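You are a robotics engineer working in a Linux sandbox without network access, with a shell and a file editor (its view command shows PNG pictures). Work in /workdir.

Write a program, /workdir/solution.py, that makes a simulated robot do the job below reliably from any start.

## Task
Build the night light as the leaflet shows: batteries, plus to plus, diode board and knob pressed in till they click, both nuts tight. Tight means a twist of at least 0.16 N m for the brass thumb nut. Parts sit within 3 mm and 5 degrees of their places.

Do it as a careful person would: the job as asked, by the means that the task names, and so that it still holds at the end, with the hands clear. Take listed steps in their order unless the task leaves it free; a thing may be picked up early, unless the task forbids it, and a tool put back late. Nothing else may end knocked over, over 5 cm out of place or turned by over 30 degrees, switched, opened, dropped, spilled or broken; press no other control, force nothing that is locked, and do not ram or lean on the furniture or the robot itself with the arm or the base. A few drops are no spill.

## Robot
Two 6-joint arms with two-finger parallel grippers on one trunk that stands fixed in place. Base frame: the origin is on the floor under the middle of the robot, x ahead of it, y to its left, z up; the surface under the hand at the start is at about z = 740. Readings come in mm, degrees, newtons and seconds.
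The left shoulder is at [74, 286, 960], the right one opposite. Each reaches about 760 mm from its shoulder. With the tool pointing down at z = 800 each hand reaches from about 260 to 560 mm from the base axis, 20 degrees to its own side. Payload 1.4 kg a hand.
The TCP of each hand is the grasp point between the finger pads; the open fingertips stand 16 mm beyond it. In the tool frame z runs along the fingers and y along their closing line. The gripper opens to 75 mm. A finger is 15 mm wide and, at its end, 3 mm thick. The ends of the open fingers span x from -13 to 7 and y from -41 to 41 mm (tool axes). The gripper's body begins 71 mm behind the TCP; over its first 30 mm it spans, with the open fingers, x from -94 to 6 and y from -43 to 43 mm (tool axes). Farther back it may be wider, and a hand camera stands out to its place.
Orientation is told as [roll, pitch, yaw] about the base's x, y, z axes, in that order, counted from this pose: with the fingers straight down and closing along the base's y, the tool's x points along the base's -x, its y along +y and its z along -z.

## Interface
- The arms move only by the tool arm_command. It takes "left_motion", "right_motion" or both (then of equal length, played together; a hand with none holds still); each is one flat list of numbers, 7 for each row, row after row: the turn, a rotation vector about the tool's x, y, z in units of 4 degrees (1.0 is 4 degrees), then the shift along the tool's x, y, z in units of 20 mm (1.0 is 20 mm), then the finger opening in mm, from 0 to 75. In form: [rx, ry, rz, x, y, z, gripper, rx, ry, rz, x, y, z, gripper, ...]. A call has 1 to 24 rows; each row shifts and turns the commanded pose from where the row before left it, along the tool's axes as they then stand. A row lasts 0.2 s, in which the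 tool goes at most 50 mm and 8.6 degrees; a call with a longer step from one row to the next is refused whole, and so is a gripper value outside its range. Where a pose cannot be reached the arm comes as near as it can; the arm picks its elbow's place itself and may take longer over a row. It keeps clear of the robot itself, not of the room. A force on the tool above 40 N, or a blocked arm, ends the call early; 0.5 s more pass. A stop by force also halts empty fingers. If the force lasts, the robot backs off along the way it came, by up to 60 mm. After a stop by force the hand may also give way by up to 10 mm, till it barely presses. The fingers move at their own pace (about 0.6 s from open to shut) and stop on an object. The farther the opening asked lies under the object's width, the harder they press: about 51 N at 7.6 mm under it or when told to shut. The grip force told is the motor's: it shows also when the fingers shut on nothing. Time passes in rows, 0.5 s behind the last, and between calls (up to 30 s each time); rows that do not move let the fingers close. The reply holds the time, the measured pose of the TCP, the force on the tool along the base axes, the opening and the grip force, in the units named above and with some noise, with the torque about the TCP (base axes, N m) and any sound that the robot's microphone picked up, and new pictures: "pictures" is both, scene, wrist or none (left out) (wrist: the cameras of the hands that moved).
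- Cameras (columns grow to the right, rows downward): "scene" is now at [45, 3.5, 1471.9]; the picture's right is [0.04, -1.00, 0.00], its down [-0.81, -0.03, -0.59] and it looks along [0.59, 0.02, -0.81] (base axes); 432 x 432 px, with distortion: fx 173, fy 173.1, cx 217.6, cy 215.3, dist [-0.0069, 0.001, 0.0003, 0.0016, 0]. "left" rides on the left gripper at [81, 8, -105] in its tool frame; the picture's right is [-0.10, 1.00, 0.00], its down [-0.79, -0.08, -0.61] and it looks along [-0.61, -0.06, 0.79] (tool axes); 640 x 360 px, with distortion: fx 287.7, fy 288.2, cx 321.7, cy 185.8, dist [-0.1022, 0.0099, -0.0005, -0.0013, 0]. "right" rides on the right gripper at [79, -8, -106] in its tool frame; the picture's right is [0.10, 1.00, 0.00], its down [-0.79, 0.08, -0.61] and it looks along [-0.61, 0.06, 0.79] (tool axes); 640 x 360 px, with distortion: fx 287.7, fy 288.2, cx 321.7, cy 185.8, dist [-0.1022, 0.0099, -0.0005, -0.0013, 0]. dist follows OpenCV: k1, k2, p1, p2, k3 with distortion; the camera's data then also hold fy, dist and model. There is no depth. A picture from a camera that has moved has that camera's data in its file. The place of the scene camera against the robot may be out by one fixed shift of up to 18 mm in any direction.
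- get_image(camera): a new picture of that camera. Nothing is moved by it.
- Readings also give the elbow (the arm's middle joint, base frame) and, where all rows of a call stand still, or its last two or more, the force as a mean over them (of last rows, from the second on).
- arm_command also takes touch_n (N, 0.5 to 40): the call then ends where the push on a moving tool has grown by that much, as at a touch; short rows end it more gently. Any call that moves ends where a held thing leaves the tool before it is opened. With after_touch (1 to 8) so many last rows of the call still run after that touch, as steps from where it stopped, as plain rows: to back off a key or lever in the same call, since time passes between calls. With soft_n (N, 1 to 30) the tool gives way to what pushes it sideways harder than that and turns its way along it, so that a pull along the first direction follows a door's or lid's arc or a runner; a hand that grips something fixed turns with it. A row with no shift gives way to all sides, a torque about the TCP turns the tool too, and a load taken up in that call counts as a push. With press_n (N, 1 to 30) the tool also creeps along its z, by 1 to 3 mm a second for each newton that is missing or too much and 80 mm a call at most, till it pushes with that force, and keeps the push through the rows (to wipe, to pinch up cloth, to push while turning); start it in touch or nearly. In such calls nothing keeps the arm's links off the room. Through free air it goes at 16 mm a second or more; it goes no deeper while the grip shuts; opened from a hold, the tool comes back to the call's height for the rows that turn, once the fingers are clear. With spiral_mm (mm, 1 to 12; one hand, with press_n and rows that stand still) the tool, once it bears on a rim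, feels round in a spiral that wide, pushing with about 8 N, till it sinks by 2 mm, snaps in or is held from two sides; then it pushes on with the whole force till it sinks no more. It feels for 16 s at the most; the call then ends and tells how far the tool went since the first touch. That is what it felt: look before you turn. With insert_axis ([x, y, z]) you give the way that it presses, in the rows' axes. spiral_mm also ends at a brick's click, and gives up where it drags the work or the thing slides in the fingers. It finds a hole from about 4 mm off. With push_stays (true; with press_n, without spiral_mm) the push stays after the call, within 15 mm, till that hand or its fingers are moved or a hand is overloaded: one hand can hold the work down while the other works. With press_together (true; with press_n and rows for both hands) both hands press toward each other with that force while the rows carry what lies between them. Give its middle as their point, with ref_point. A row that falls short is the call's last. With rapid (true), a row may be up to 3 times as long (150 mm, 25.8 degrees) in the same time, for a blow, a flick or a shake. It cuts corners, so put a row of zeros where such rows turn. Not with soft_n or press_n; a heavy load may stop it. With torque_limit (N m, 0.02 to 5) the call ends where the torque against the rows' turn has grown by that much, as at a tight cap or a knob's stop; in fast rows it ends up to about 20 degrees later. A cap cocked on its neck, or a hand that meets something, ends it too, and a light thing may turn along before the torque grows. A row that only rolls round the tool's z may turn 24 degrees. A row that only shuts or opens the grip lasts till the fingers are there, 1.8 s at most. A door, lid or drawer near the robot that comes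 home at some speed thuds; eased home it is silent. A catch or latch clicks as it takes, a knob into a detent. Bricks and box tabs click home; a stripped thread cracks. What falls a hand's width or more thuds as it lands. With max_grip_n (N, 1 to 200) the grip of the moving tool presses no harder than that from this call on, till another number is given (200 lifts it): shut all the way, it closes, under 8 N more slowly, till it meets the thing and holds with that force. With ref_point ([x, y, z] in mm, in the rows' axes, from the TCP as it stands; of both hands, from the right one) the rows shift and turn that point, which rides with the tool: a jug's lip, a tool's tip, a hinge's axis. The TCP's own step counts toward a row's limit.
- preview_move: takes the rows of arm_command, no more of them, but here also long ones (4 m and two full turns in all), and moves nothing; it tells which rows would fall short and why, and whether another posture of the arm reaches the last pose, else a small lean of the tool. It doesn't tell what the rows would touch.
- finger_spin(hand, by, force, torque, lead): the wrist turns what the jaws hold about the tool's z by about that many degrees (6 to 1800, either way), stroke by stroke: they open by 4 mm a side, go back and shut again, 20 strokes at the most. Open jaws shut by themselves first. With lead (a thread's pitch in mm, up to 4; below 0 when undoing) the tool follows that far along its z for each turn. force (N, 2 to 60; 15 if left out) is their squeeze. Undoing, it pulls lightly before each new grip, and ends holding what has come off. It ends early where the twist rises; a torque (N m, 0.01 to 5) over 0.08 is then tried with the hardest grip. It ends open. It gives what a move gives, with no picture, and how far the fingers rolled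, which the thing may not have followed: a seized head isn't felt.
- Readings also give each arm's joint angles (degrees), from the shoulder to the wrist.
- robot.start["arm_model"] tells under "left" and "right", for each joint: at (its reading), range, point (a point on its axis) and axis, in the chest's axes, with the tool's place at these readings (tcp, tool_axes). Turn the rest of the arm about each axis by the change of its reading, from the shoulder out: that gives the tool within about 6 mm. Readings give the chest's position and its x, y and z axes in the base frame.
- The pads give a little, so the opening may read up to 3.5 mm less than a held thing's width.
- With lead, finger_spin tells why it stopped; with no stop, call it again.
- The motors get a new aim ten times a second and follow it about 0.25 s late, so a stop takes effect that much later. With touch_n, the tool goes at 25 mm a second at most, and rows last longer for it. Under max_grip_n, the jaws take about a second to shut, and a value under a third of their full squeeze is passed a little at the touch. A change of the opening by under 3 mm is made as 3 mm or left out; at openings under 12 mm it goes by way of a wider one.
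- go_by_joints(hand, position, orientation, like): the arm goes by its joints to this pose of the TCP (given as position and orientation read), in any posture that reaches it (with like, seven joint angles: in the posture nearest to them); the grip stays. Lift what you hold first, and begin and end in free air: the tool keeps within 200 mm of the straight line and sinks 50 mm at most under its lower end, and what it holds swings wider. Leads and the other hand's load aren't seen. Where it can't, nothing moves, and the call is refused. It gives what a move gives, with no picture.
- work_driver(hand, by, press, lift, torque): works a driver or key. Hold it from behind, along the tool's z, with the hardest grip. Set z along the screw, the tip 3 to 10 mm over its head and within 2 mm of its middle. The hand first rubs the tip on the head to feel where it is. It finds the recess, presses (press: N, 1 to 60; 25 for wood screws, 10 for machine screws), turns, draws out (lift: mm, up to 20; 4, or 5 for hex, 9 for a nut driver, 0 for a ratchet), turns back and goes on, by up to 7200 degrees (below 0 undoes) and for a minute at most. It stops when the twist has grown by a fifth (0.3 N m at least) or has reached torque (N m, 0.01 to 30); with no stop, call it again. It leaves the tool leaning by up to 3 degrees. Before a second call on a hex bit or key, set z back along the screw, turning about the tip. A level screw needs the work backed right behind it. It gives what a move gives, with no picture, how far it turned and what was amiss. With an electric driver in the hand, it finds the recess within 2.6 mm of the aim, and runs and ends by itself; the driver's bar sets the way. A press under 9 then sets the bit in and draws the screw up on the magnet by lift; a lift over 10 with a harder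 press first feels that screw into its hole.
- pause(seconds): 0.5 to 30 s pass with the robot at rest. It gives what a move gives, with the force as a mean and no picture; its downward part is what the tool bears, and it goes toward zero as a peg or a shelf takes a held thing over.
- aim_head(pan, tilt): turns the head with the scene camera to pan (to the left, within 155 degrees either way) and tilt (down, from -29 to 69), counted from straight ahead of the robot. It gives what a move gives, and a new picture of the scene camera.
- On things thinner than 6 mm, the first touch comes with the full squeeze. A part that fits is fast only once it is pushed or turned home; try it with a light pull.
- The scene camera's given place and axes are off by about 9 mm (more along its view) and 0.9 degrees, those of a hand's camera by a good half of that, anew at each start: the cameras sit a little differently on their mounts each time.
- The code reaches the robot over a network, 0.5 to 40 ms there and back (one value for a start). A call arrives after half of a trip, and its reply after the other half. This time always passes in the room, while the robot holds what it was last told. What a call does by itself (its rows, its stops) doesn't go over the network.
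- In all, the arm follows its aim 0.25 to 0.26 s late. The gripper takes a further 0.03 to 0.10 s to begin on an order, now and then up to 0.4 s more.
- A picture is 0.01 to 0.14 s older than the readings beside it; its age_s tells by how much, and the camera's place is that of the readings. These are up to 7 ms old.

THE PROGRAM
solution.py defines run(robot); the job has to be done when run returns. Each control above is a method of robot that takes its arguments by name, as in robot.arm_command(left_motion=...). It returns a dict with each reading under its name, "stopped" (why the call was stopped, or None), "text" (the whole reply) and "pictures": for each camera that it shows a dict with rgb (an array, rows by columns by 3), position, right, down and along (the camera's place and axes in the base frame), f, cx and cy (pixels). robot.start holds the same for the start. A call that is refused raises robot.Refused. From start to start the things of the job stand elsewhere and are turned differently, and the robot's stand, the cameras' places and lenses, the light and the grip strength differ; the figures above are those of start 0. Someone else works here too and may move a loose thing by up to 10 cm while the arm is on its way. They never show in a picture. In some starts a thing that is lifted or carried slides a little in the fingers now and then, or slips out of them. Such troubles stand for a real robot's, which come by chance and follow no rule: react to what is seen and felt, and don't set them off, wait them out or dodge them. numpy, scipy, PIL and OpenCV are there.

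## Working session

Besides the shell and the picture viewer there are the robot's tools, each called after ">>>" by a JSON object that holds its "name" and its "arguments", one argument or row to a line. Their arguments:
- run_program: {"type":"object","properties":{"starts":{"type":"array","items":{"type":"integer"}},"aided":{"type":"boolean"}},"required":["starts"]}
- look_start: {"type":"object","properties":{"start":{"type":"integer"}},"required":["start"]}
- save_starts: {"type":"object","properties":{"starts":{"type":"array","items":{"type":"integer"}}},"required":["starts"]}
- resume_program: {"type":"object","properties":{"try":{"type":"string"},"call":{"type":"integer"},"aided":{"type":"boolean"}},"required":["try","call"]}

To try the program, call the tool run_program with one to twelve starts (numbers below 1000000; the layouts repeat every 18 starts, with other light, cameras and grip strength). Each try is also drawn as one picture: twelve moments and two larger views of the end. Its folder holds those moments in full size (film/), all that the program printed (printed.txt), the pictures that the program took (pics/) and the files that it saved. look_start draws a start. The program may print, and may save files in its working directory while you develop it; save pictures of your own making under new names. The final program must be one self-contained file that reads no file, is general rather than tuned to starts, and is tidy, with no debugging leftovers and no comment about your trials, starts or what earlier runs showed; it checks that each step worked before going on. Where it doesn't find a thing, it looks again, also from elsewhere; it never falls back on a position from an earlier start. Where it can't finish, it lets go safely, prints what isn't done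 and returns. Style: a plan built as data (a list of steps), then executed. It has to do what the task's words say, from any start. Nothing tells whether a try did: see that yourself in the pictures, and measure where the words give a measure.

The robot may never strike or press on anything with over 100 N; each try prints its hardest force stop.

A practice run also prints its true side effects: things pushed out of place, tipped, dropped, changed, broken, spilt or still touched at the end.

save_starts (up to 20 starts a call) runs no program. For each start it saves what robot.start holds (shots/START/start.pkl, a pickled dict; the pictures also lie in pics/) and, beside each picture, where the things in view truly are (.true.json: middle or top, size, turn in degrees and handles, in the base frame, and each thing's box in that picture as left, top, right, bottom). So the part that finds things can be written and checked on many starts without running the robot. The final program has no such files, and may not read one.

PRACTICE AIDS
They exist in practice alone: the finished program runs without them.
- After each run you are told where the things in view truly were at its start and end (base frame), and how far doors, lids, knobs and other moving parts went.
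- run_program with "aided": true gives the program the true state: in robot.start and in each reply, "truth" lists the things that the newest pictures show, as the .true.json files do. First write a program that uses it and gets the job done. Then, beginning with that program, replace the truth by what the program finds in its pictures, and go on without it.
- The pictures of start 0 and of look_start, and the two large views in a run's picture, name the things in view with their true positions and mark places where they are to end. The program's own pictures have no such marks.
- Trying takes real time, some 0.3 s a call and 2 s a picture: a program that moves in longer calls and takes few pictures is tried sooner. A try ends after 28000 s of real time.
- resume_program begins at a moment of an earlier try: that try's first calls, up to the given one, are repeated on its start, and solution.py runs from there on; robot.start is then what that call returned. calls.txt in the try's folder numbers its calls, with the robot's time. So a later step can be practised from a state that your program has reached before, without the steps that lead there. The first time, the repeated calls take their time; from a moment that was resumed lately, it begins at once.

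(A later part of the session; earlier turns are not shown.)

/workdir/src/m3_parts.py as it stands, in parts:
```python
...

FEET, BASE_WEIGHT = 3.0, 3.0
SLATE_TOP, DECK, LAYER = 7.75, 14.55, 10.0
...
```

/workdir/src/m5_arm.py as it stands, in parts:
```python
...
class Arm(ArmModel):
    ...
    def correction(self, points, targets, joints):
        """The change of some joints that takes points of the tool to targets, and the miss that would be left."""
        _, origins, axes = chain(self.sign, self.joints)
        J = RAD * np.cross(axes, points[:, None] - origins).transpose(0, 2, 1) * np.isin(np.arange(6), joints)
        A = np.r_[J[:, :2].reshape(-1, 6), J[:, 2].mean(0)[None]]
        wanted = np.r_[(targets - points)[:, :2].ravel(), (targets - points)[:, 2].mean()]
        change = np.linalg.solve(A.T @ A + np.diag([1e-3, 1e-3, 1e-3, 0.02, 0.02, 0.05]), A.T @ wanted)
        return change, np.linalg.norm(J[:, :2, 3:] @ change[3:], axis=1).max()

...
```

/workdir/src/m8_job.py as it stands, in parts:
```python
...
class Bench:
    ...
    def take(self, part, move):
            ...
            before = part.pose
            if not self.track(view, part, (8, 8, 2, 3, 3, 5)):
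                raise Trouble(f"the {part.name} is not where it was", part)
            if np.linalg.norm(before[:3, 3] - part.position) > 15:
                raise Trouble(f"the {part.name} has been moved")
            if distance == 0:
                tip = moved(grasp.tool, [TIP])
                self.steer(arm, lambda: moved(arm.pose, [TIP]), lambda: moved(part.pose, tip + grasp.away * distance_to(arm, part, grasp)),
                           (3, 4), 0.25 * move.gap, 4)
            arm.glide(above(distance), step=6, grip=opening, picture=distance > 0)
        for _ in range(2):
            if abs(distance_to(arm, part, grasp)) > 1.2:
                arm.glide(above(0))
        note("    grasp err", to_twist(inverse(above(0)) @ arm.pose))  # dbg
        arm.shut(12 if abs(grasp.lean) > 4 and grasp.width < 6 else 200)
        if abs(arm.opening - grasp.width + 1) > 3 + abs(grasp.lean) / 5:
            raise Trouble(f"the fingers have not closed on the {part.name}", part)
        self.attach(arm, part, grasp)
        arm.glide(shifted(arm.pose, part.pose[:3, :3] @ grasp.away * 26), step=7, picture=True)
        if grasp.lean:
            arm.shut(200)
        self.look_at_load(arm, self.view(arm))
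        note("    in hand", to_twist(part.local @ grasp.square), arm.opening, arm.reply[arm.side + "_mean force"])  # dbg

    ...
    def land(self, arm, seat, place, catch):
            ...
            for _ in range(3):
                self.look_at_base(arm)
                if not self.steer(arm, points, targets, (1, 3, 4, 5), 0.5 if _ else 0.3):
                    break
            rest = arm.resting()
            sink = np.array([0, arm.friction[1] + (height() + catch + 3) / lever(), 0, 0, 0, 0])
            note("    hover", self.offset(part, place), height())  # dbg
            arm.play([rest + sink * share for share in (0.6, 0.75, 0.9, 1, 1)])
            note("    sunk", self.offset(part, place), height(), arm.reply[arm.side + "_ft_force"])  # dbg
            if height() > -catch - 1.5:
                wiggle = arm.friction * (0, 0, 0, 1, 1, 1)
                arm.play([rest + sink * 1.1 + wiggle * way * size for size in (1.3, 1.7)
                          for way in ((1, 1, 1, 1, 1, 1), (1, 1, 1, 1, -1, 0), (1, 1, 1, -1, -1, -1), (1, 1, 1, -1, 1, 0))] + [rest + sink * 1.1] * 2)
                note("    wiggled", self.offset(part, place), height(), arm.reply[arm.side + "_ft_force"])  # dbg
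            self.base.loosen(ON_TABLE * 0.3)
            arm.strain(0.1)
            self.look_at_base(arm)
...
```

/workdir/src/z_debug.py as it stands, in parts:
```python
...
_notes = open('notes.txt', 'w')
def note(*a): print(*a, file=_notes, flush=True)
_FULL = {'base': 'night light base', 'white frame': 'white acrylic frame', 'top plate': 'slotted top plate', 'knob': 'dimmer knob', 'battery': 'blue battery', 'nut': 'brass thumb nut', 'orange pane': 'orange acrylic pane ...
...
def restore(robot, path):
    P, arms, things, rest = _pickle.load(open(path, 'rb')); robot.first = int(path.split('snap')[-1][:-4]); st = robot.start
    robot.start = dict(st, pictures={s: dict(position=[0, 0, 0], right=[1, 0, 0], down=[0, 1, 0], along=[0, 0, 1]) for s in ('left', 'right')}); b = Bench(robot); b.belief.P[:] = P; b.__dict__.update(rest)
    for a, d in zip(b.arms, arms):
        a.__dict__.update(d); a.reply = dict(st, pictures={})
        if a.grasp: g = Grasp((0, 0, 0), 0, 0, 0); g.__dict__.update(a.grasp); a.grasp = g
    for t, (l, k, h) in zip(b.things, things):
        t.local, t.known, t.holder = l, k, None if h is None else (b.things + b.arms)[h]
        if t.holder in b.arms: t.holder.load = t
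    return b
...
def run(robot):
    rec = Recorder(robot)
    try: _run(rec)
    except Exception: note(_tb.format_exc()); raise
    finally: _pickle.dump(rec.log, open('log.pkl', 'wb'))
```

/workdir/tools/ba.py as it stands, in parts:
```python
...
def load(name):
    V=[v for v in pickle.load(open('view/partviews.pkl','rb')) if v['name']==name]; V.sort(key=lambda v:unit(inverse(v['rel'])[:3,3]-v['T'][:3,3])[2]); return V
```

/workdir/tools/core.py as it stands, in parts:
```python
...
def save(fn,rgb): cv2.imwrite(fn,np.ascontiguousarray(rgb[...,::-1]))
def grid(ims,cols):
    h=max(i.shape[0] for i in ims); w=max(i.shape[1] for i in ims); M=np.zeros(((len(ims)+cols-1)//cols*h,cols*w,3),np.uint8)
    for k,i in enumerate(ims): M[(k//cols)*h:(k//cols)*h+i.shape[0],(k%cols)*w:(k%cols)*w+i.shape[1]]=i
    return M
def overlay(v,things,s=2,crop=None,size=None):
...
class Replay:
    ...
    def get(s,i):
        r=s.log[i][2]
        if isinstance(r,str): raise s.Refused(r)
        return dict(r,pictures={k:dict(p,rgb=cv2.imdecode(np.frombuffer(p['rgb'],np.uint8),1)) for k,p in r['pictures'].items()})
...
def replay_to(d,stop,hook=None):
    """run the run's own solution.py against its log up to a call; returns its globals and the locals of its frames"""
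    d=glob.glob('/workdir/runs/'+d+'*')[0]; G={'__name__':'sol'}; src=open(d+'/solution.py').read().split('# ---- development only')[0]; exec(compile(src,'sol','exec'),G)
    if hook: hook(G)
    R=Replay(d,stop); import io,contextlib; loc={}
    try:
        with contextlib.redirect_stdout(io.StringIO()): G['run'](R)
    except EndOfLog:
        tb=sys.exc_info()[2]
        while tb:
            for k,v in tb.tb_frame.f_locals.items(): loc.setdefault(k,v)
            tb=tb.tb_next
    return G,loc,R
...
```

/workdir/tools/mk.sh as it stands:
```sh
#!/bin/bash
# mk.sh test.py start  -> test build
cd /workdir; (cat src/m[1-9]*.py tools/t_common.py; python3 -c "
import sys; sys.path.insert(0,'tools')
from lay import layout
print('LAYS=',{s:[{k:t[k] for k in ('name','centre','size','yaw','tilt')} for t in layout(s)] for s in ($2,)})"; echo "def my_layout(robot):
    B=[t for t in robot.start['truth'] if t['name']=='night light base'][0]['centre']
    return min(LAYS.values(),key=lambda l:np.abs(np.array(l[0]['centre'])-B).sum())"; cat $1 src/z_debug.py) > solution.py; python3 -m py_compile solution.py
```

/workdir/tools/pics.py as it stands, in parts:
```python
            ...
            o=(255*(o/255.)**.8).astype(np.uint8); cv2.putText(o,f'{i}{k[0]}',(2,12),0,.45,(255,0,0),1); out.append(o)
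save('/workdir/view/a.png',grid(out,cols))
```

```bash
cd /workdir; python3 - <<'E'
import re
p='src/m8_job.py'; s=open(p).read()
s=s.replace('arm.reply[arm.side + "_mean force"]','arm.reply[arm.side + "_ft_force"]')
open(p,'w').write(s)
p='src/m3_parts.py'; s=open(p).read()
s=s.replace('FEET, BASE_WEIGHT = 3.0, 3.0','FEET, BASE_WEIGHT = 3.0, 7.0')
open(p,'w').write(s)
p='src/m5_arm.py'; s=open(p).read()
s=s.replace('''        A = np.r_[J[:, :2].reshape(-1, 6), J[:, 2].mean(0)[None]]
        wanted = np.r_[(targets - points)[:, :2].ravel(), (targets - points)[:, 2].mean()]
''','''        rise = float(1 in joints)
        A = np.r_[J[:, :2].reshape(-1, 6), rise * J[:, 2].mean(0)[None]]
        wanted = np.r_[(targets - points)[:, :2].ravel(), rise * (targets - points)[:, 2].mean()]
''')
open(p,'w').write(s)
p='src/z_debug.py'; s=open(p).read()
s=s.replace("except Exception: note(_tb.format_exc()); raise","except Exception: note(_tb.format_exc()); print('EXC', _tb.format_exc()[-300:])")
open(p,'w').write(s)
E
sed -i 's/0.25 \* move.gap, 4)/0.35 * move.gap, 3)/' src/m8_job.py
bash tools/mk.sh tools/t5.py 17; cat runs/017_start17/notes.txt | head -30
```

```text
== click_in diode board
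  diode board: right cost 0.0 final True gap 8.0 tool [ -1.5   0.   18.8   0.   -0.  180. ] goal [327.92  -1.93 757.55   0.01  -0.01 167.53]
    [8] diode board True 0.91/141/2.8
    [9] diode board True 0.88/135/2.6
    steer 2 miss 1.94 [0.   0.   0.   0.43 0.09 0.  ]
    grasp err [-0.14  1.23 -0.34 -0.18  0.04 -0.09]
    [15] diode board True 0.93/109/0.7
Traceback (most recent call last):
  File "solution.py", line 1635, in run
    try: _run(rec)
         ~~~~^^^^^
  File "solution.py", line 1571, in run
    attempt(b,click_in,b.all_of(DIODE)[0],DIODE_SEAT)
    ~~~~~~~^^^^^^^^^^^^^^^^^^^^^^^^^^^^^^^^^^^^^^^^^^
  File "solution.py", line 1554, in attempt
    try: f(b,*a)
         ~^^^^^^
  File "solution.py", line 1493, in click_in
    arm, place = fetch(bench, part, seat)
                 ~~~~~^^^^^^^^^^^^^^^^^^^
  File "solution.py", line 1471, in fetch
    move = bench.carry(part, goals, seat.drop + 18, extra)
  File "solution.py", line 1369, in carry
    self.take(part, move)
    ~~~~~~~~~^^^^^^^^^^^^
  File "solution.py", line 1328, in take
    note("    in hand", to_twist(part.local @ grasp.square), arm.opening, arm.reply[arm.side + "_mean force"])  # dbg
                                                                          ~~~~~~~~~^^^^^^^^^^^^^^^^^^^^^^^^^^
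KeyError: 'right_mean force'
```

>>> {"name": "run_program", "arguments": {
  "starts": [17,35,53,71],
  "aided": true
}}

```text
start 17: the program ran to its end; ended at 74 s after 53 calls; force stops 0; side effects: none; picture: runs/018_start17/film.png
truly, at the start (base frame, mm): night light base middle [366.0, -11.0, 769.0], turned 167.0 degrees; walnut frame middle [306.0, 451.0, 755.0], turned -86.0 degrees; white acrylic frame middle [503.0, 332.0, 761.0], turned -97.0 degrees; slotted top plate middle [414.0, 343.0, 761.0], turned -97.0 degrees; orange acrylic pane middle [432.0, -261.0, 775.0], turned -87.0 degrees; green acrylic pane middle [514.0, -385.0, 793.0], turned -87.0 degrees; blue acrylic pane middle [507.0, -257.0, 810.0], turned -87.0 degrees; diode board middle [329.0, -362.0, 751.0], turned 81.0 degrees; dimmer knob middle [336.0, -151.0, 747.0], turned -100.0 degrees; blue battery middle [399.0, -223.0, 753.0], turned 101.0 degrees; blue battery middle [269.0, -157.0, 747.0], turned -148.0 degrees; brass thumb nut middle [233.0, -311.0, 747.0], turned 168.0 degrees; brass thumb nut middle [244.0, -435.0, 747.0], turned 56.0 degrees; pane parts board middle [416.0, -328.0, 750.0], turned -87.0 degrees; frame parts board middle [414.0, 343.0, 748.0], turned -97.0 degrees
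truly, at the end (base frame, mm): night light base middle [366.0, -11.0, 769.0], turned 167.0 degrees; walnut frame middle [306.0, 451.0, 755.0], turned -86.0 degrees; white acrylic frame middle [503.0, 332.0, 761.0], turned -97.0 degrees; slotted top plate middle [414.0, 343.0, 761.0], turned -97.0 degrees; orange acrylic pane middle [432.0, -261.0, 775.0], turned -87.0 degrees; green acrylic pane middle [514.0, -385.0, 793.0], turned -87.0 degrees; blue acrylic pane middle [507.0, -257.0, 810.0], turned -87.0 degrees; diode board middle [327.0, -2.0, 763.0], turned 167.0 degrees; dimmer knob middle [336.0, -151.0, 747.0], turned -100.0 degrees; blue battery middle [399.0, -223.0, 753.0], turned 101.0 degrees; blue battery middle [269.0, -157.0, 747.0], turned -148.0 degrees; brass thumb nut middle [233.0, -311.0, 747.0], turned 168.0 degrees; frame parts board middle [414.0, 343.0, 748.0], turned -97.0 degrees; pane parts board middle [416.0, -328.0, 750.0], turned -87.0 degrees; night light leaflet middle [705.0, 116.0, 873.0], turned -92.0 degrees
right [ 1.09 -1.26  0.91 -2.26  1.33 -1.51  0.07  0.09  0.79  0.5   3.07 -1.29  8.7  -0.21 -0.19  0.4   0.18 -0.86  0.62]
EXC .arms[1].reply['time_s'])
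                                                                                                                                                                                                                                    ~~~~~~^^^
IndexError: list index out of range

start 35: the program ran to its end; ended at 176 s after 173 calls; force stops 0; side effects: light frame1 is still touched; picture: runs/018_start35/film.png
truly, at the start (base frame, mm): night light base middle [366.0, -11.0, 769.0], turned 167.0 degrees; walnut frame middle [306.0, 451.0, 755.0], turned -86.0 degrees; white acrylic frame middle [503.0, 332.0, 761.0], turned -97.0 degrees; slotted top plate middle [414.0, 343.0, 761.0], turned -97.0 degrees; orange acrylic pane middle [432.0, -261.0, 775.0], turned -87.0 degrees; green acrylic pane middle [514.0, -385.0, 793.0], turned -87.0 degrees; blue acrylic pane middle [507.0, -257.0, 810.0], turned -87.0 degrees; diode board middle [329.0, -362.0, 751.0], turned 81.0 degrees; dimmer knob middle [336.0, -151.0, 747.0], turned -100.0 degrees; blue battery middle [399.0, -223.0, 753.0], turned 101.0 degrees; blue battery middle [269.0, -157.0, 747.0], turned -148.0 degrees; brass thumb nut middle [233.0, -311.0, 747.0], turned 168.0 degrees; brass thumb nut middle [244.0, -435.0, 747.0], turned 56.0 degrees; frame parts board middle [414.0, 343.0, 748.0], turned -97.0 degrees; pane parts board middle [416.0, -328.0, 750.0], turned -87.0 degrees
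truly, at the end (base frame, mm): night light base middle [366.0, -11.0, 769.0], turned 167.0 degrees; walnut frame middle [371.0, -12.0, 806.0], turned 168.0 degrees; white acrylic frame middle [503.0, 332.0, 761.0], turned -97.0 degrees; slotted top plate middle [414.0, 343.0, 761.0], turned -97.0 degrees; orange acrylic pane middle [432.0, -261.0, 775.0], turned -87.0 degrees; green acrylic pane middle [514.0, -385.0, 793.0], turned -87.0 degrees; blue acrylic pane middle [507.0, -257.0, 810.0], turned -87.0 degrees; diode board middle [329.0, -362.0, 751.0], turned 81.0 degrees; dimmer knob middle [336.0, -151.0, 747.0], turned -100.0 degrees; blue battery middle [399.0, -223.0, 753.0], turned 101.0 degrees; blue battery middle [269.0, -157.0, 747.0], turned -148.0 degrees; brass thumb nut middle [233.0, -311.0, 747.0], turned 168.0 degrees; brass thumb nut middle [244.0, -435.0, 747.0], turned 56.0 degrees; pane parts board middle [416.0, -328.0, 750.0], turned -87.0 degrees; night light leaflet middle [705.0, 116.0, 873.0], turned -92.0 degrees; frame parts board middle [414.0, 343.0, 748.0], turned -97.0 degrees
left [ 0.53 -0.66  0.04 -0.83  1.74 -0.91  0.07  0.1   0.8   0.51  2.67  1.7  -2.99 -0.02 -0.22 -0.38 -0.07 -0.32  0.51]
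TROUBLE the walnut frame does not find its way into its place

start 53: the program ran to its end; ended at 232 s after 68 calls; force stops 0; side effects: none; picture: runs/018_start53/film.png
truly, at the start (base frame, mm): night light base middle [366.0, -11.0, 769.0], turned 167.0 degrees; walnut frame middle [306.0, 451.0, 755.0], turned -86.0 degrees; white acrylic frame middle [503.0, 332.0, 761.0], turned -97.0 degrees; slotted top plate middle [414.0, 343.0, 761.0], turned -97.0 degrees; orange acrylic pane middle [432.0, -261.0, 775.0], turned -87.0 degrees; green acrylic pane middle [514.0, -385.0, 793.0], turned -87.0 degrees; blue acrylic pane middle [507.0, -257.0, 810.0], turned -87.0 degrees; diode board middle [329.0, -362.0, 751.0], turned 81.0 degrees; dimmer knob middle [336.0, -151.0, 747.0], turned -100.0 degrees; blue battery middle [399.0, -223.0, 753.0], turned 101.0 degrees; blue battery middle [269.0, -157.0, 747.0], turned -148.0 degrees; brass thumb nut middle [233.0, -311.0, 747.0], turned 168.0 degrees; brass thumb nut middle [244.0, -435.0, 747.0], turned 56.0 degrees; pane parts board middle [416.0, -328.0, 750.0], turned -87.0 degrees; frame parts board middle [414.0, 343.0, 748.0], turned -97.0 degrees
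truly, at the end (base frame, mm): night light base middle [366.0, -2.0, 769.0], turned 163.0 degrees; walnut frame middle [306.0, 451.0, 755.0], turned -86.0 degrees; white acrylic frame middle [503.0, 332.0, 761.0], turned -97.0 degrees; slotted top plate middle [414.0, 343.0, 761.0], turned -97.0 degrees; orange acrylic pane middle [432.0, -261.0, 775.0], turned -87.0 degrees; green acrylic pane middle [514.0, -385.0, 793.0], turned -87.0 degrees; blue acrylic pane middle [507.0, -257.0, 810.0], turned -87.0 degrees; diode board middle [329.0, -362.0, 751.0], turned 81.0 degrees; dimmer knob middle [389.0, -10.0, 797.0], turned 164.0 degrees; blue battery middle [399.0, -223.0, 753.0], turned 101.0 degrees; blue battery middle [269.0, -157.0, 747.0], turned -148.0 degrees; brass thumb nut middle [264.0, 6.0, 765.0], turned -66.0 degrees; brass thumb nut middle [244.0, -435.0, 747.0], turned 56.0 degrees; frame parts board middle [414.0, 343.0, 748.0], turned -97.0 degrees; pane parts board middle [416.0, -328.0, 750.0], turned -87.0 degrees
left [ 0.34 -0.11 -0.14 -0.41  1.38 -1.35  0.04  0.06  0.67  0.5   1.79 -1.44 -2.22  0.58  0.27  0.54 -0.12 -0.42  1.12]
right [ 1.12 -1.02  0.5  -1.98  1.29 -1.46  0.06  0.1   0.8   0.5  -3.72 -0.78 -0.1  -0.11 -0.37 -0.11 -0.02 -0.16  1.1 ]

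start 71: the program ran to its end; ended at 23 s after 10 calls; force stops 0; side effects: light base is still touched; picture: runs/018_start71/film.png
truly, at the start (base frame, mm): night light base middle [366.0, -11.0, 769.0], turned 167.0 degrees; walnut frame middle [306.0, 451.0, 755.0], turned -86.0 degrees; white acrylic frame middle [503.0, 332.0, 761.0], turned -97.0 degrees; slotted top plate middle [414.0, 343.0, 761.0], turned -97.0 degrees; orange acrylic pane middle [432.0, -261.0, 775.0], turned -87.0 degrees; green acrylic pane middle [514.0, -385.0, 793.0], turned -87.0 degrees; blue acrylic pane middle [507.0, -257.0, 810.0], turned -87.0 degrees; diode board middle [329.0, -362.0, 751.0], turned 81.0 degrees; dimmer knob middle [336.0, -151.0, 747.0], turned -100.0 degrees; blue battery middle [399.0, -223.0, 753.0], turned 101.0 degrees; blue battery middle [269.0, -157.0, 747.0], turned -148.0 degrees; brass thumb nut middle [233.0, -311.0, 747.0], turned 168.0 degrees; brass thumb nut middle [244.0, -435.0, 747.0], turned 56.0 degrees; frame parts board middle [414.0, 343.0, 748.0], turned -97.0 degrees; pane parts board middle [416.0, -328.0, 750.0], turned -87.0 degrees
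truly, at the end (base frame, mm): night light base middle [366.0, -12.0, 769.0], turned 167.0 degrees; walnut frame middle [306.0, 451.0, 755.0], turned -86.0 degrees; white acrylic frame middle [503.0, 332.0, 761.0], turned -97.0 degrees; slotted top plate middle [414.0, 343.0, 761.0], turned -97.0 degrees; orange acrylic pane middle [432.0, -261.0, 775.0], turned -87.0 degrees; green acrylic pane middle [514.0, -385.0, 793.0], turned -87.0 degrees; blue acrylic pane middle [507.0, -257.0, 810.0], turned -87.0 degrees; dimmer knob middle [336.0, -151.0, 747.0], turned -100.0 degrees; blue battery middle [399.0, -223.0, 753.0], turned 101.0 degrees; blue battery middle [269.0, -157.0, 747.0], turned -148.0 degrees; brass thumb nut middle [233.0, -311.0, 747.0], turned 168.0 degrees; frame parts board middle [414.0, 343.0, 748.0], turned -97.0 degrees; pane parts board middle [416.0, -328.0, 750.0], turned -87.0 degrees; night light leaflet middle [705.0, 116.0, 873.0], turned -92.0 degrees
left [ 0.5  -0.64 -0.1  -0.71  1.78 -0.92  0.07  0.1   0.79  0.51  3.55  1.25 -2.58  0.06  0.53 -0.38 -0.04 -0.54  0.77]
EXC ~~~^^^^^^^^^^^^^^^^^^^^^^^^^^
  File "solution.py", line 1370, in carry
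    self.take(part, move)
    ~~~~~~~~~^^^^^^^^^^^^
  File "solution.py", line 1323, in take
    raise Trouble(f"the fingers have not closed on the {part.name}", part)
<run_path>.Trouble: the fingers have not closed on the base
```

```bash
cd /workdir; for s in 17 35 53 71; do echo "#### $s"; cut -c1-220 runs/018_start$s/notes.txt | head -75; done
```

```text
#### 17
== click_in diode board
  diode board: right cost 0.0 final True gap 8.0 tool [ -1.5   0.   18.8   0.   -0.  180. ] goal [327.91  -1.91 757.54   0.02  -0.01 167.51]
    [8] diode board True 0.91/141/2.4
    [9] diode board True 0.86/132/1.9
    steer 0 miss 1.85 [ 0.    0.    0.    0.35 -0.31  0.  ]
    grasp err [ 0.56 -1.44  0.04 -0.22  0.01 -0.16]
    [13] diode board True 0.92/107/0.8
    in hand [-0.67  0.07 -0.6   0.37 -0.27  0.2 ] 41.6 [-0.3, -0.9, -3.4]
    [15] base True 0.94/145/1.3
    [15] diode board True 0.99/115/0.7
    [17] base True 0.98/122/1.3
    [17] diode board True 0.97/112/0.4
    steer 5 miss 0.18 [ 0.    0.96  0.    0.02 -0.05  0.02]
    [23] base True 0.97/142/2.0
    [23] diode board True 0.97/112/0.4
    steer 3 miss 0.35 [ 0.    0.91  0.    0.02 -0.11 -0.13]
    [27] base True 0.97/121/1.6
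    [27] diode board True 0.94/109/0.3
    steer 2 miss 0.31 [ 0.    0.89  0.    0.05 -0.05 -0.02]
    hover [-1.96 -2.52 14.4 ] 5.904639459470854
    sunk [0.07 0.26 7.55] -0.9488688382401058 [-2.1, -2.1, 3.5]
    wiggled [0.43 0.1  7.57] -0.92584060648635 [1.1, -1.6, 3.8]
    [32] base True 0.96/129/1.3
    [32] diode board True 0.92/107/0.5
    landed 0 [-1.21  0.64  7.75] -0.7542181139697739 TRUE [37.85  0.53 28.  ] yaw 0.0 tilt 0 base [366.0, -11.0, 769.0] 167.0
    [37] base True 0.97/143/2.3
    [37] diode board True 0.95/110/0.3
    steer 1 miss 0.26 [ 0.    0.61  0.    0.04 -0.02 -0.08]
    [39] base True 0.86/125/1.3
    [39] diode board True 0.95/110/0.3
    steer 0 miss 0.22 [ 0.    0.62  0.   -0.05  0.01 -0.1 ]
    hover [-1.01 -1.59 12.63] 4.1333839888300865
    sunk [-0.24 -0.3   9.8 ] 1.302809603427658 [-0.9, -0.8, 0.1]
    wiggled [0.48 0.3  6.2 ] -2.3022529133854057 [-0.7, -1.1, -0.4]
    [42] base True 0.95/116/1.0
    [42] diode board True 0.91/106/0.3
    landed 1 [ 0.06 -0.43  6.01] -2.4901559865469842 TRUE [39.05 -0.22 26.  ] yaw 0.0 tilt 1 base [366.0, -11.0, 769.0] 167.0
    press 4 [-0.4, -0.2, 1.0] [328.69  -2.82 780.55] []
    press 8 [0.4, 0.2, 7.0] [328.75  -3.43 777.05] []
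    press 12 [-0.2, -0.4, 10.7] [328.66  -4.02 776.27] []
    press 17 [0.8, -0.6, 16.4] [328.62  -4.22 775.15] []
    press 22 [-0.1, -1.2, 22.4] [328.9   -4.25 773.91] ['heard: snap']
    press 28 [-0.7, -2.0, 28.8] [327.19  -6.58 770.94] []
    [50] base True 0.97/111/0.7
    [50] diode board True 0.90/104/1.2
  pressed [0.33 0.05 0.47] TRUE [40.02  0.   20.  ] yaw 0.0 tilt 0 base [366.0, -11.0, 770.0] 167.0
    [53] base True 0.98/235/1.4
    [53] diode board True 0.94/144/0.6
  left [ 0.28 -0.01  0.6 ] 0.0732316439427783 TRUE [40.02  0.   20.  ] yaw 0.0 tilt 0 base [366.0, -11.0, 769.0] 167.0
Traceback (most recent call last):
  File "solution.py", line 1636, in run
    try: _run(rec)
         ~~~~^^^^^
  File "solution.py", line 1572, in run
    attempt(b,click_in,b.all_of(DIODE)[0],DIODE_SEAT)
    ~~~~~~~^^^^^^^^^^^^^^^^^^^^^^^^^^^^^^^^^^^^^^^^^^
  File "solution.py", line 1558, in attempt
    snapshot(b,f.__name__)
    ~~~~~~~~^^^^^^^^^^^^^^
  File "solution.py", line 1605, in snapshot
    _pickle.dump((b.belief.P, arms, things, {k: v for k, v in b.__dict__.items() if k in ('edge',)}), open(f'snap{b.robot.n + b.robot.first}.pkl', 'wb')); note('SNAP', b.robot.n + b.robot.first, name, b.arms[0].reply['ti
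                                                                                                                                                                                                                            
IndexError: list index out of range

#### 35
== stack walnut frame
  walnut frame: left cost 0.0 final True gap 8.0 tool [ -1.5   0.   18.3   0.   -0.  180. ] goal [366.12 -11.12 757.55   0.     0.   167.04]
    [6] walnut frame True 0.84/262/1.3
    [7] walnut frame True 0.81/236/1.5
    steer 1 miss 1.65 [ 0.    0.    0.    0.32 -0.25  0.  ]
    grasp err [ 0.86  0.77  0.44 -0.4   0.34 -0.56]
    [12] walnut frame True 0.91/196/0.9
    in hand [ 0.31  0.37 -0.77  0.68 -0.62  0.54] 57.0 [1.0, -0.3, -1.5]
    [14] base True 0.92/228/0.6
    [14] walnut frame True 0.84/184/0.8
    [16] base True 0.91/201/0.5
    [16] walnut frame True 0.88/188/1.0
    steer 4 miss 0.12 [ 0.    0.86  0.    0.01 -0.03  0.01]
    [21] base True 0.90/198/1.3
    [21] walnut frame True 0.88/188/0.6
    steer 2 miss 0.23 [ 0.    0.83  0.   -0.02  0.06  0.03]
    [24] base True 0.90/182/1.1
    [24] walnut frame True 0.87/187/0.5
    steer 0 miss 0.34 [ 0.    0.84  0.   -0.01 -0.1  -0.01]
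    hover [-2.12  0.84 43.51] 6.064234321994718
    sunk [-0.22  0.17 38.59] 1.1407900259049484 [-3.8, 3.1, 2.8]
    wiggled [-0.38  0.12 37.73] 0.280989859002716 [-2.2, 1.1, 5.0]
    [27] base True 0.91/182/0.5
    [27] walnut frame True 0.72/154/1.8
    landed 0 [-0.97  0.06 38.11] 0.6625669372646144 TRUE [-4.12  0.07 58.  ] yaw 0.0 tilt 2 base [366.0, -11.0, 769.0] 167.0
    [32] base True 0.97/195/1.8
    [32] walnut frame True 0.71/152/1.9
    steer 7 miss 1.54 [ 0.    0.85  0.    0.33 -0.1   0.14]
    [41] base True 0.90/182/0.8
    [41] walnut frame True 0.85/180/1.4
    steer 0 miss 0.24 [ 0.    0.86  0.   -0.04 -0.04 -0.04]
    hover [-1.97  1.03 43.72] 6.274987596126152
    sunk [-0.16  0.14 37.65] 0.20105773686566408 [-4.4, 2.7, 2.3]
    wiggled [-0.21  0.3  37.33] -0.11531440629482859 [-3.3, 2.1, 3.1]
    [44] base True 0.91/172/0.5
    [44] walnut frame True 0.72/153/0.7
    landed 1 [-0.66  0.18 37.93] 0.47866792939339575 TRUE [-4.12  0.07 58.  ] yaw 1.0 tilt 1 base [366.0, -11.0, 769.0] 167.0
    [47] base True 0.93/202/2.3
    [47] walnut frame True 0.77/164/0.6
    steer 4 miss 0.29 [ 0.    0.18  0.    0.04 -0.04 -0.08]
    [52] base True 0.93/170/1.1
    [52] walnut frame True 0.71/152/0.2
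    steer 5 miss 0.14 [ 0.    0.24  0.   -0.01 -0.03  0.01]
    [58] base True 0.96/179/1.2
    [58] walnut frame True 0.78/167/0.3
    steer 2 miss 0.41 [ 0.    0.26  0.   -0.02  0.12 -0.  ]
    hover [ 0.4   0.68 39.43] 1.9819807015543347
    sunk [ 1.18  0.53 38.25] 0.7954731417230505 [-1.6, 1.4, 1.1]
    wiggled [ 0.37  1.02 37.67] 0.2224230495763777 [-4.3, 3.3, 1.1]
    [63] base True 0.91/198/1.4
    [63] walnut frame True 0.78/167/0.3
    landed 2 [-1.55  0.63 38.37] 0.9197126130294464 TRUE [-5.32  0.82 58.  ] yaw 0.0 tilt 1 base [366.0, -11.0, 769.0] 167.0
    [66] base True 0.91/199/1.4
    [66] walnut frame True 0.82/176/0.3
    steer 5 miss 0.14 [0.   0.27 0.   0.02 0.01 0.05]
    [72] base True 0.91/184/1.0
    [72] walnut frame True 0.74/157/0.3
    steer 2 miss 0.44 [ 0.    0.33  0.    0.01 -0.12  0.03]
    [75] base True 0.92/185/0.8
    [75] walnut frame True 0.79/169/0.1
    steer 0 miss 0.37 [ 0.    0.32  0.   -0.07 -0.04  0.02]
    hover [-1.41  0.17 39.84] 2.394579271700877
    sunk [-0.78  0.17 38.51] 1.0566503611817097 [-1.5, 1.4, 0.6]
    wiggled [-1.3   0.43 37.36] -0.0944089221992499 [-1.6, 1.2, 3.0]
    [78] base True 0.92/200/0.7
    [78] walnut frame True 0.76/162/0.3
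    landed 3 [-1.98  0.52 37.92] 0.472768911211233 TRUE [-5.32  0.82 58.  ] yaw 1.0 tilt 1 base [366.0, -11.0, 769.0] 167.0
    [81] base True 0.91/183/1.3
    [81] walnut frame True 0.76/161/0.1
    steer 7 miss 0.21 [ 0.    0.43  0.    0.03  0.02 -0.03]
    [89] base True 0.91/199/0.6
    [89] walnut frame True 0.85/181/0.3
    steer 2 miss 0.30 [ 0.    0.48  0.   -0.04 -0.01 -0.13]
    [92] base True 0.91/197/0.6
    [92] walnut frame True 0.84/178/0.2
#### 53
== click_in knob
  knob: right cost 0.0 final True gap 8.0 tool [ -1.06   1.06  18.8    0.    -0.   135.  ] goal [390.59 -15.83 788.51   0.06   0.03 167.24]
    [13] knob True 1.00/49/1.1
    [14] knob True 1.00/48/0.8
    steer 0 miss 1.14 [ 0.    0.    0.    0.25 -0.07  0.  ]
    grasp err [0.85 0.49 0.96 0.21 0.17 0.74]
    [18] knob True 1.00/21/0.5
    in hand [-1.41  0.21 -1.18  0.13 -0.05  0.  ] 18.9 [0.2, -0.6, -1.8]
    [19] base True 0.98/260/2.3
    [19] knob True 1.00/20/0.4
    [21] base True 0.97/266/1.3
    [21] knob True 0.95/20/0.3
    steer 4 miss 0.24 [ 0.    0.88  0.    0.05 -0.   -0.  ]
    [26] base True 0.97/268/1.6
    [26] knob True 0.90/19/0.5
    steer 0 miss 0.29 [ 0.    0.82  0.   -0.06 -0.    0.  ]
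    hover [-1.32 -1.42 15.44] 5.936949279975579
    sunk [0.29 0.78 8.03] -1.4727410833620524 [-0.8, -0.5, 2.2]
    wiggled [0.3  1.19 2.82] -6.677260573434978 [-0.6, -0.9, 0.1]
    [29] base True 0.96/258/1.3
    [29] knob True 1.00/21/0.2
    landed 0 [-0.62  0.91  2.91] -6.588074185902087 TRUE [-23.54  -0.3   57.  ] yaw 1.0 tilt 0 base [366.0, -11.0, 769.0] 167.0
    press 4 [-1.0, -0.8, 4.1] [391.13 -17.49 806.33] []
    press 8 [-2.3, -0.6, 8.7] [391.52 -18.13 805.05] []
    press 12 [-0.4, 0.2, 14.8] [391.57 -18.51 804.57] []
    press 17 [-1.1, -1.4, 18.3] [390.93 -18.24 803.4 ] ['heard: snap']
    press 22 [0.1, -1.1, 24.2] [389.68 -19.42 801.51] []
    press 28 [-1.1, -0.8, 29.0] [387.55 -21.15 796.61] []
    [37] base True 0.96/257/0.7
    [37] knob True 0.95/20/1.0
  pressed [-0.88  1.01 -1.24] TRUE [-24.51  -0.53  54.  ] yaw 1.0 tilt 0 base [366.0, -11.0, 769.0] 167.0
    [40] base True 0.99/277/1.1
    [40] knob True 0.82/40/1.1
  left [-0.11  0.45  0.06] 0.15037545736901975 TRUE [-24.51  -0.53  54.  ] yaw 1.0 tilt 0 base [366.0, -11.0, 769.0] 167.0
SNAP 40 click_in 26.2 76.1
== nut_test nut
  nut: right cost 0.0 final True gap 8.0 tool [ -1.3    0.75  20.3    0.    -0.   150.  ] goal [265.78  12.1  787.7    0.07   0.04 167.48]
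    [41] nut True 0.94/68/2.6
    [42] nut True 0.90/65/1.9
    steer 0 miss 0.39 [ 0.    0.    0.    0.09 -0.02  0.  ]
    grasp err [ 1.65 -1.11  0.7  -0.07 -0.1  -0.08]
    [46] nut True 0.83/39/1.0
    in hand [-1.8   0.29 -0.48  0.32  0.15 -0.  ] 22.4 [0.0, -0.1, -1.9]
    [48] base True 0.95/240/2.0
    [48] nut True 0.66/31/1.5
    [50] base True 0.96/243/1.5
    [50] nut True 0.72/34/1.0
    steer 3 miss 0.29 [ 0.    1.08  0.   -0.05 -0.05  0.  ]
    [54] base True 0.96/238/1.3
    [54] nut True 0.64/30/0.8
    steer 1 miss 0.49 [ 0.    1.04  0.   -0.11 -0.02  0.01]
    [56] base True 0.96/239/0.8
    [56] nut True 0.66/31/0.5
    steer 0 miss 0.46 [ 0.    1.04  0.   -0.1  -0.    0.01]
    hover [-1.13 -2.11 13.82] 6.365603360495584
    sunk [0.67 0.97 5.34] -2.108341228226891 [-1.8, -1.0, -2.5]
    wiggled [0.78 1.33 4.95] -2.4951274887305317 [-2.7, -2.5, 2.1]
    [59] base True 0.96/231/1.5
    [59] nut True 0.66/31/1.0
    landed 0 [-0.65  0.52  4.97] -2.4778143230817022 TRUE [104.35  -0.31  58.  ] yaw 1.0 tilt 0 base [366.0, -11.0, 770.0] 168.0
SNAP 59 nut landed 26.2 103.2
time_s: 147.5
 ['fingers rolled: 180.0', 'strokes: 2', 'stopped: the grip shut on nothing']
TRUE [100.75  21.41  22.  ] yaw 131.0 tilt 0 base [366.0, -11.0, 769.0] 168.0 [271.1    6.64 806.44] [ 61.19  36.42  97.43  50.82  88.49 -75.59]
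time_s: 207.2
 ['fingers rolled: 180.0', 'strokes: 5', 'stopped: it turns too hard, or the strokes slip, at about 0.16 N m']
TRUE [99.59 23.13 22.  ] yaw 131.0 tilt 0 base [364.0, -2.0, 769.0] 163.0 [267.7   13.41 799.02] [ 59.81  41.58  90.43  51.18  89.23 -38.87]
time_s: 231.1
 ['fingers rolled: 72.0', 'strokes: 2', 'stopped: the grip shut on nothing']
TRUE [99.88 22.17 22.  ] yaw 131.0 tilt 0 base [366.0, -2.0, 769.0] 163.0 [240.41  23.54 794.77] [54.3  42.28 90.87 52.31 87.64 48.07]
SNAP 68 nut_test 26.2 231.1
#### 71
  base: right cost 0.0 final True gap 8.0 tool [ -1.5    0.    25.05   0.    -0.   180.  ] goal [300.   0. 743.   0.   0. -90.]
    [6] base True 0.94/334/1.8
    [7] base True 0.99/309/1.9
    steer 0 miss 0.74 [0.   0.   0.   0.14 0.12 0.  ]
    grasp err [ 0.5  -2.05 -0.75 -0.19 -0.4  -0.01]
Traceback (most recent call last):
  File "solution.py", line 1636, in run
    try: _run(rec)
         ~~~~^^^^^
  File "solution.py", line 1585, in run
    calibrate(b,L); goal=at(300,0,743,-90); m=b.carry(b.base,lambda:goal[None]); b.lay_down(m.arm,goal); note(truth(b,L,b.base),to_twist(b.base.pose))
                                              ~~~~~~~^^^^^^^^^^^^^^^^^^^^^^^^^^
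  File "solution.py", line 1370, in carry
    self.take(part, move)
    ~~~~~~~~~^^^^^^^^^^^^
  File "solution.py", line 1323, in take
    raise Trouble(f"the fingers have not closed on the {part.name}", part)
<run_path>.Trouble: the fingers have not closed on the base
```

```bash
cd /workdir; cat tools/pics.py; python3 - <<'E'
import pickle
L=pickle.load(open('runs/018_start71/log.pkl','rb'))
for i,(n,k,r) in enumerate(L[-5:]): print(n,{a:b for a,b in k.items() if 'motion' not in a},r['right_opening'],r['right_grip_force'],r['right_position'],r['time_s'])
L=pickle.load(open('runs/018_start53/log.pkl','rb'))
print(L[60][2]['text'])
E
sed -i 's/^def note(\*a)/def note(*a)/' src/z_debug.py
cat > tools/d0.py <<'E'
from core import *
def hook(G): G['note']=lambda *a:None; G['truth']=lambda *a:''; G['snapshot']=lambda *a:None; G['sounds']=lambda *a:''
import os; os.chdir('/workdir/runs/018_start35')
ims=[]
for stop in (12,27):
    class RR: pass
    d='018_start35'
    d=glob.glob('/workdir/runs/'+d+'*')[0]
    G,loc,R=replay_to('018_start35',stop,hook)
    b=loc['b']; a=b.arms[0]; v=G['View'](a,R.get(stop)['pictures']['left'],b.things)
    ims.append(overlay(v,[a.load],2))
save('/workdir/view/a.png',grid(ims,1))
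E
python3 tools/d0.py
```

```text
# pics.py run cols scale crop(x0,y0,x1,y1|-) idx...   montage of logged pictures by call index
from core import *
R=Replay(glob.glob('/workdir/runs/'+sys.argv[1]+'*')[0]); cols=int(sys.argv[2]); sc=float(sys.argv[3]); crop=[0,0,640,360] if sys.argv[4]=='-' else [int(x) for x in sys.argv[4].split(',')]
have=[i for i,l in enumerate(R.log) if not isinstance(l[2],str) and l[2]['pictures']]; out=[]
for a in sys.argv[5:]:
    idx=[i for i in have if int(a.split(':')[0])<=i<=int(a.split(':')[1])] if ':' in a else [min(have,key=lambda i:abs(i-int(a)))]
    for i in idx:
        for k,p in R.get(i)['pictures'].items():
            o=cv2.resize(p['rgb'][crop[1]:crop[3],crop[0]:crop[2]],None,fx=sc,fy=sc,interpolation=cv2.INTER_CUBIC if sc>1 else cv2.INTER_AREA)
            o=(255*(o/255.)**.8).astype(np.uint8); cv2.putText(o,f'{i}{k[0]}',(2,12),0,.45,(255,0,0),1); out.append(o)
save('/workdir/view/a.png',grid(out,cols))
arm_command {'pictures': 'wrist'} 74.9 0.0 [368.5, -5.3, 819.7] 17.4
arm_command {'pictures': 'wrist'} 74.9 0.1 [368.1, -16.0, 797.4] 19.7
arm_command {'pictures': 'none'} 74.9 0.0 [366.2, -16.9, 776.0] 21.3
arm_command {'pictures': 'none', 'max_grip_n': 200} 6.2 52.0 [368.0, -14.5, 776.4] 22.3
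arm_command {'pictures': 'none'} 6.2 52.1 [368.0, -14.5, 776.4] 23.2
time_s: 147.5
left_position: [272.0, 418.1, 959.0]
left_orientation: [-1.7, -1.8, 32.0]
left_ft_force: [0.9, -0.1, -0.1]
left_mean force: [0.51, 0.22, -0.32]
left_torque: [0.07, 0.0, 0.04]
left_opening: 74.5
left_grip_force: 0.2
left_joint angles: [-30.6, 1.7, 0.0, 107.4, 69.1, 88.3, 1.4]
left_elbow: [84.0, 314.0, 1224.1]
right_position: [269.1, 0.9, 806.3]
right_orientation: [4.9, -0.3, 136.7]
right_ft_force: [1.5, -0.1, 1.7]
right_mean force: [0.43, 0.43, 2.04]
right_torque: [0.03, 0.03, -0.05]
right_opening: 5.7
right_grip_force: 16.5
right_joint angles: [61.2, 36.4, 0.0, 97.4, 50.8, 88.4, -75.6]
right_elbow: [144.9, -145.2, 1172.1]
chest position: [0.0, 0.2, 960.1]
chest axes: [[1.0, 0.0, 0.0], [0.0, 1.0, 0.0], [0.0, 0.0, 1.0]]
head pan, tilt: [7.7, 60.0]
fingers rolled: 180.0
strokes: 2
stopped: the grip shut on nothing
```

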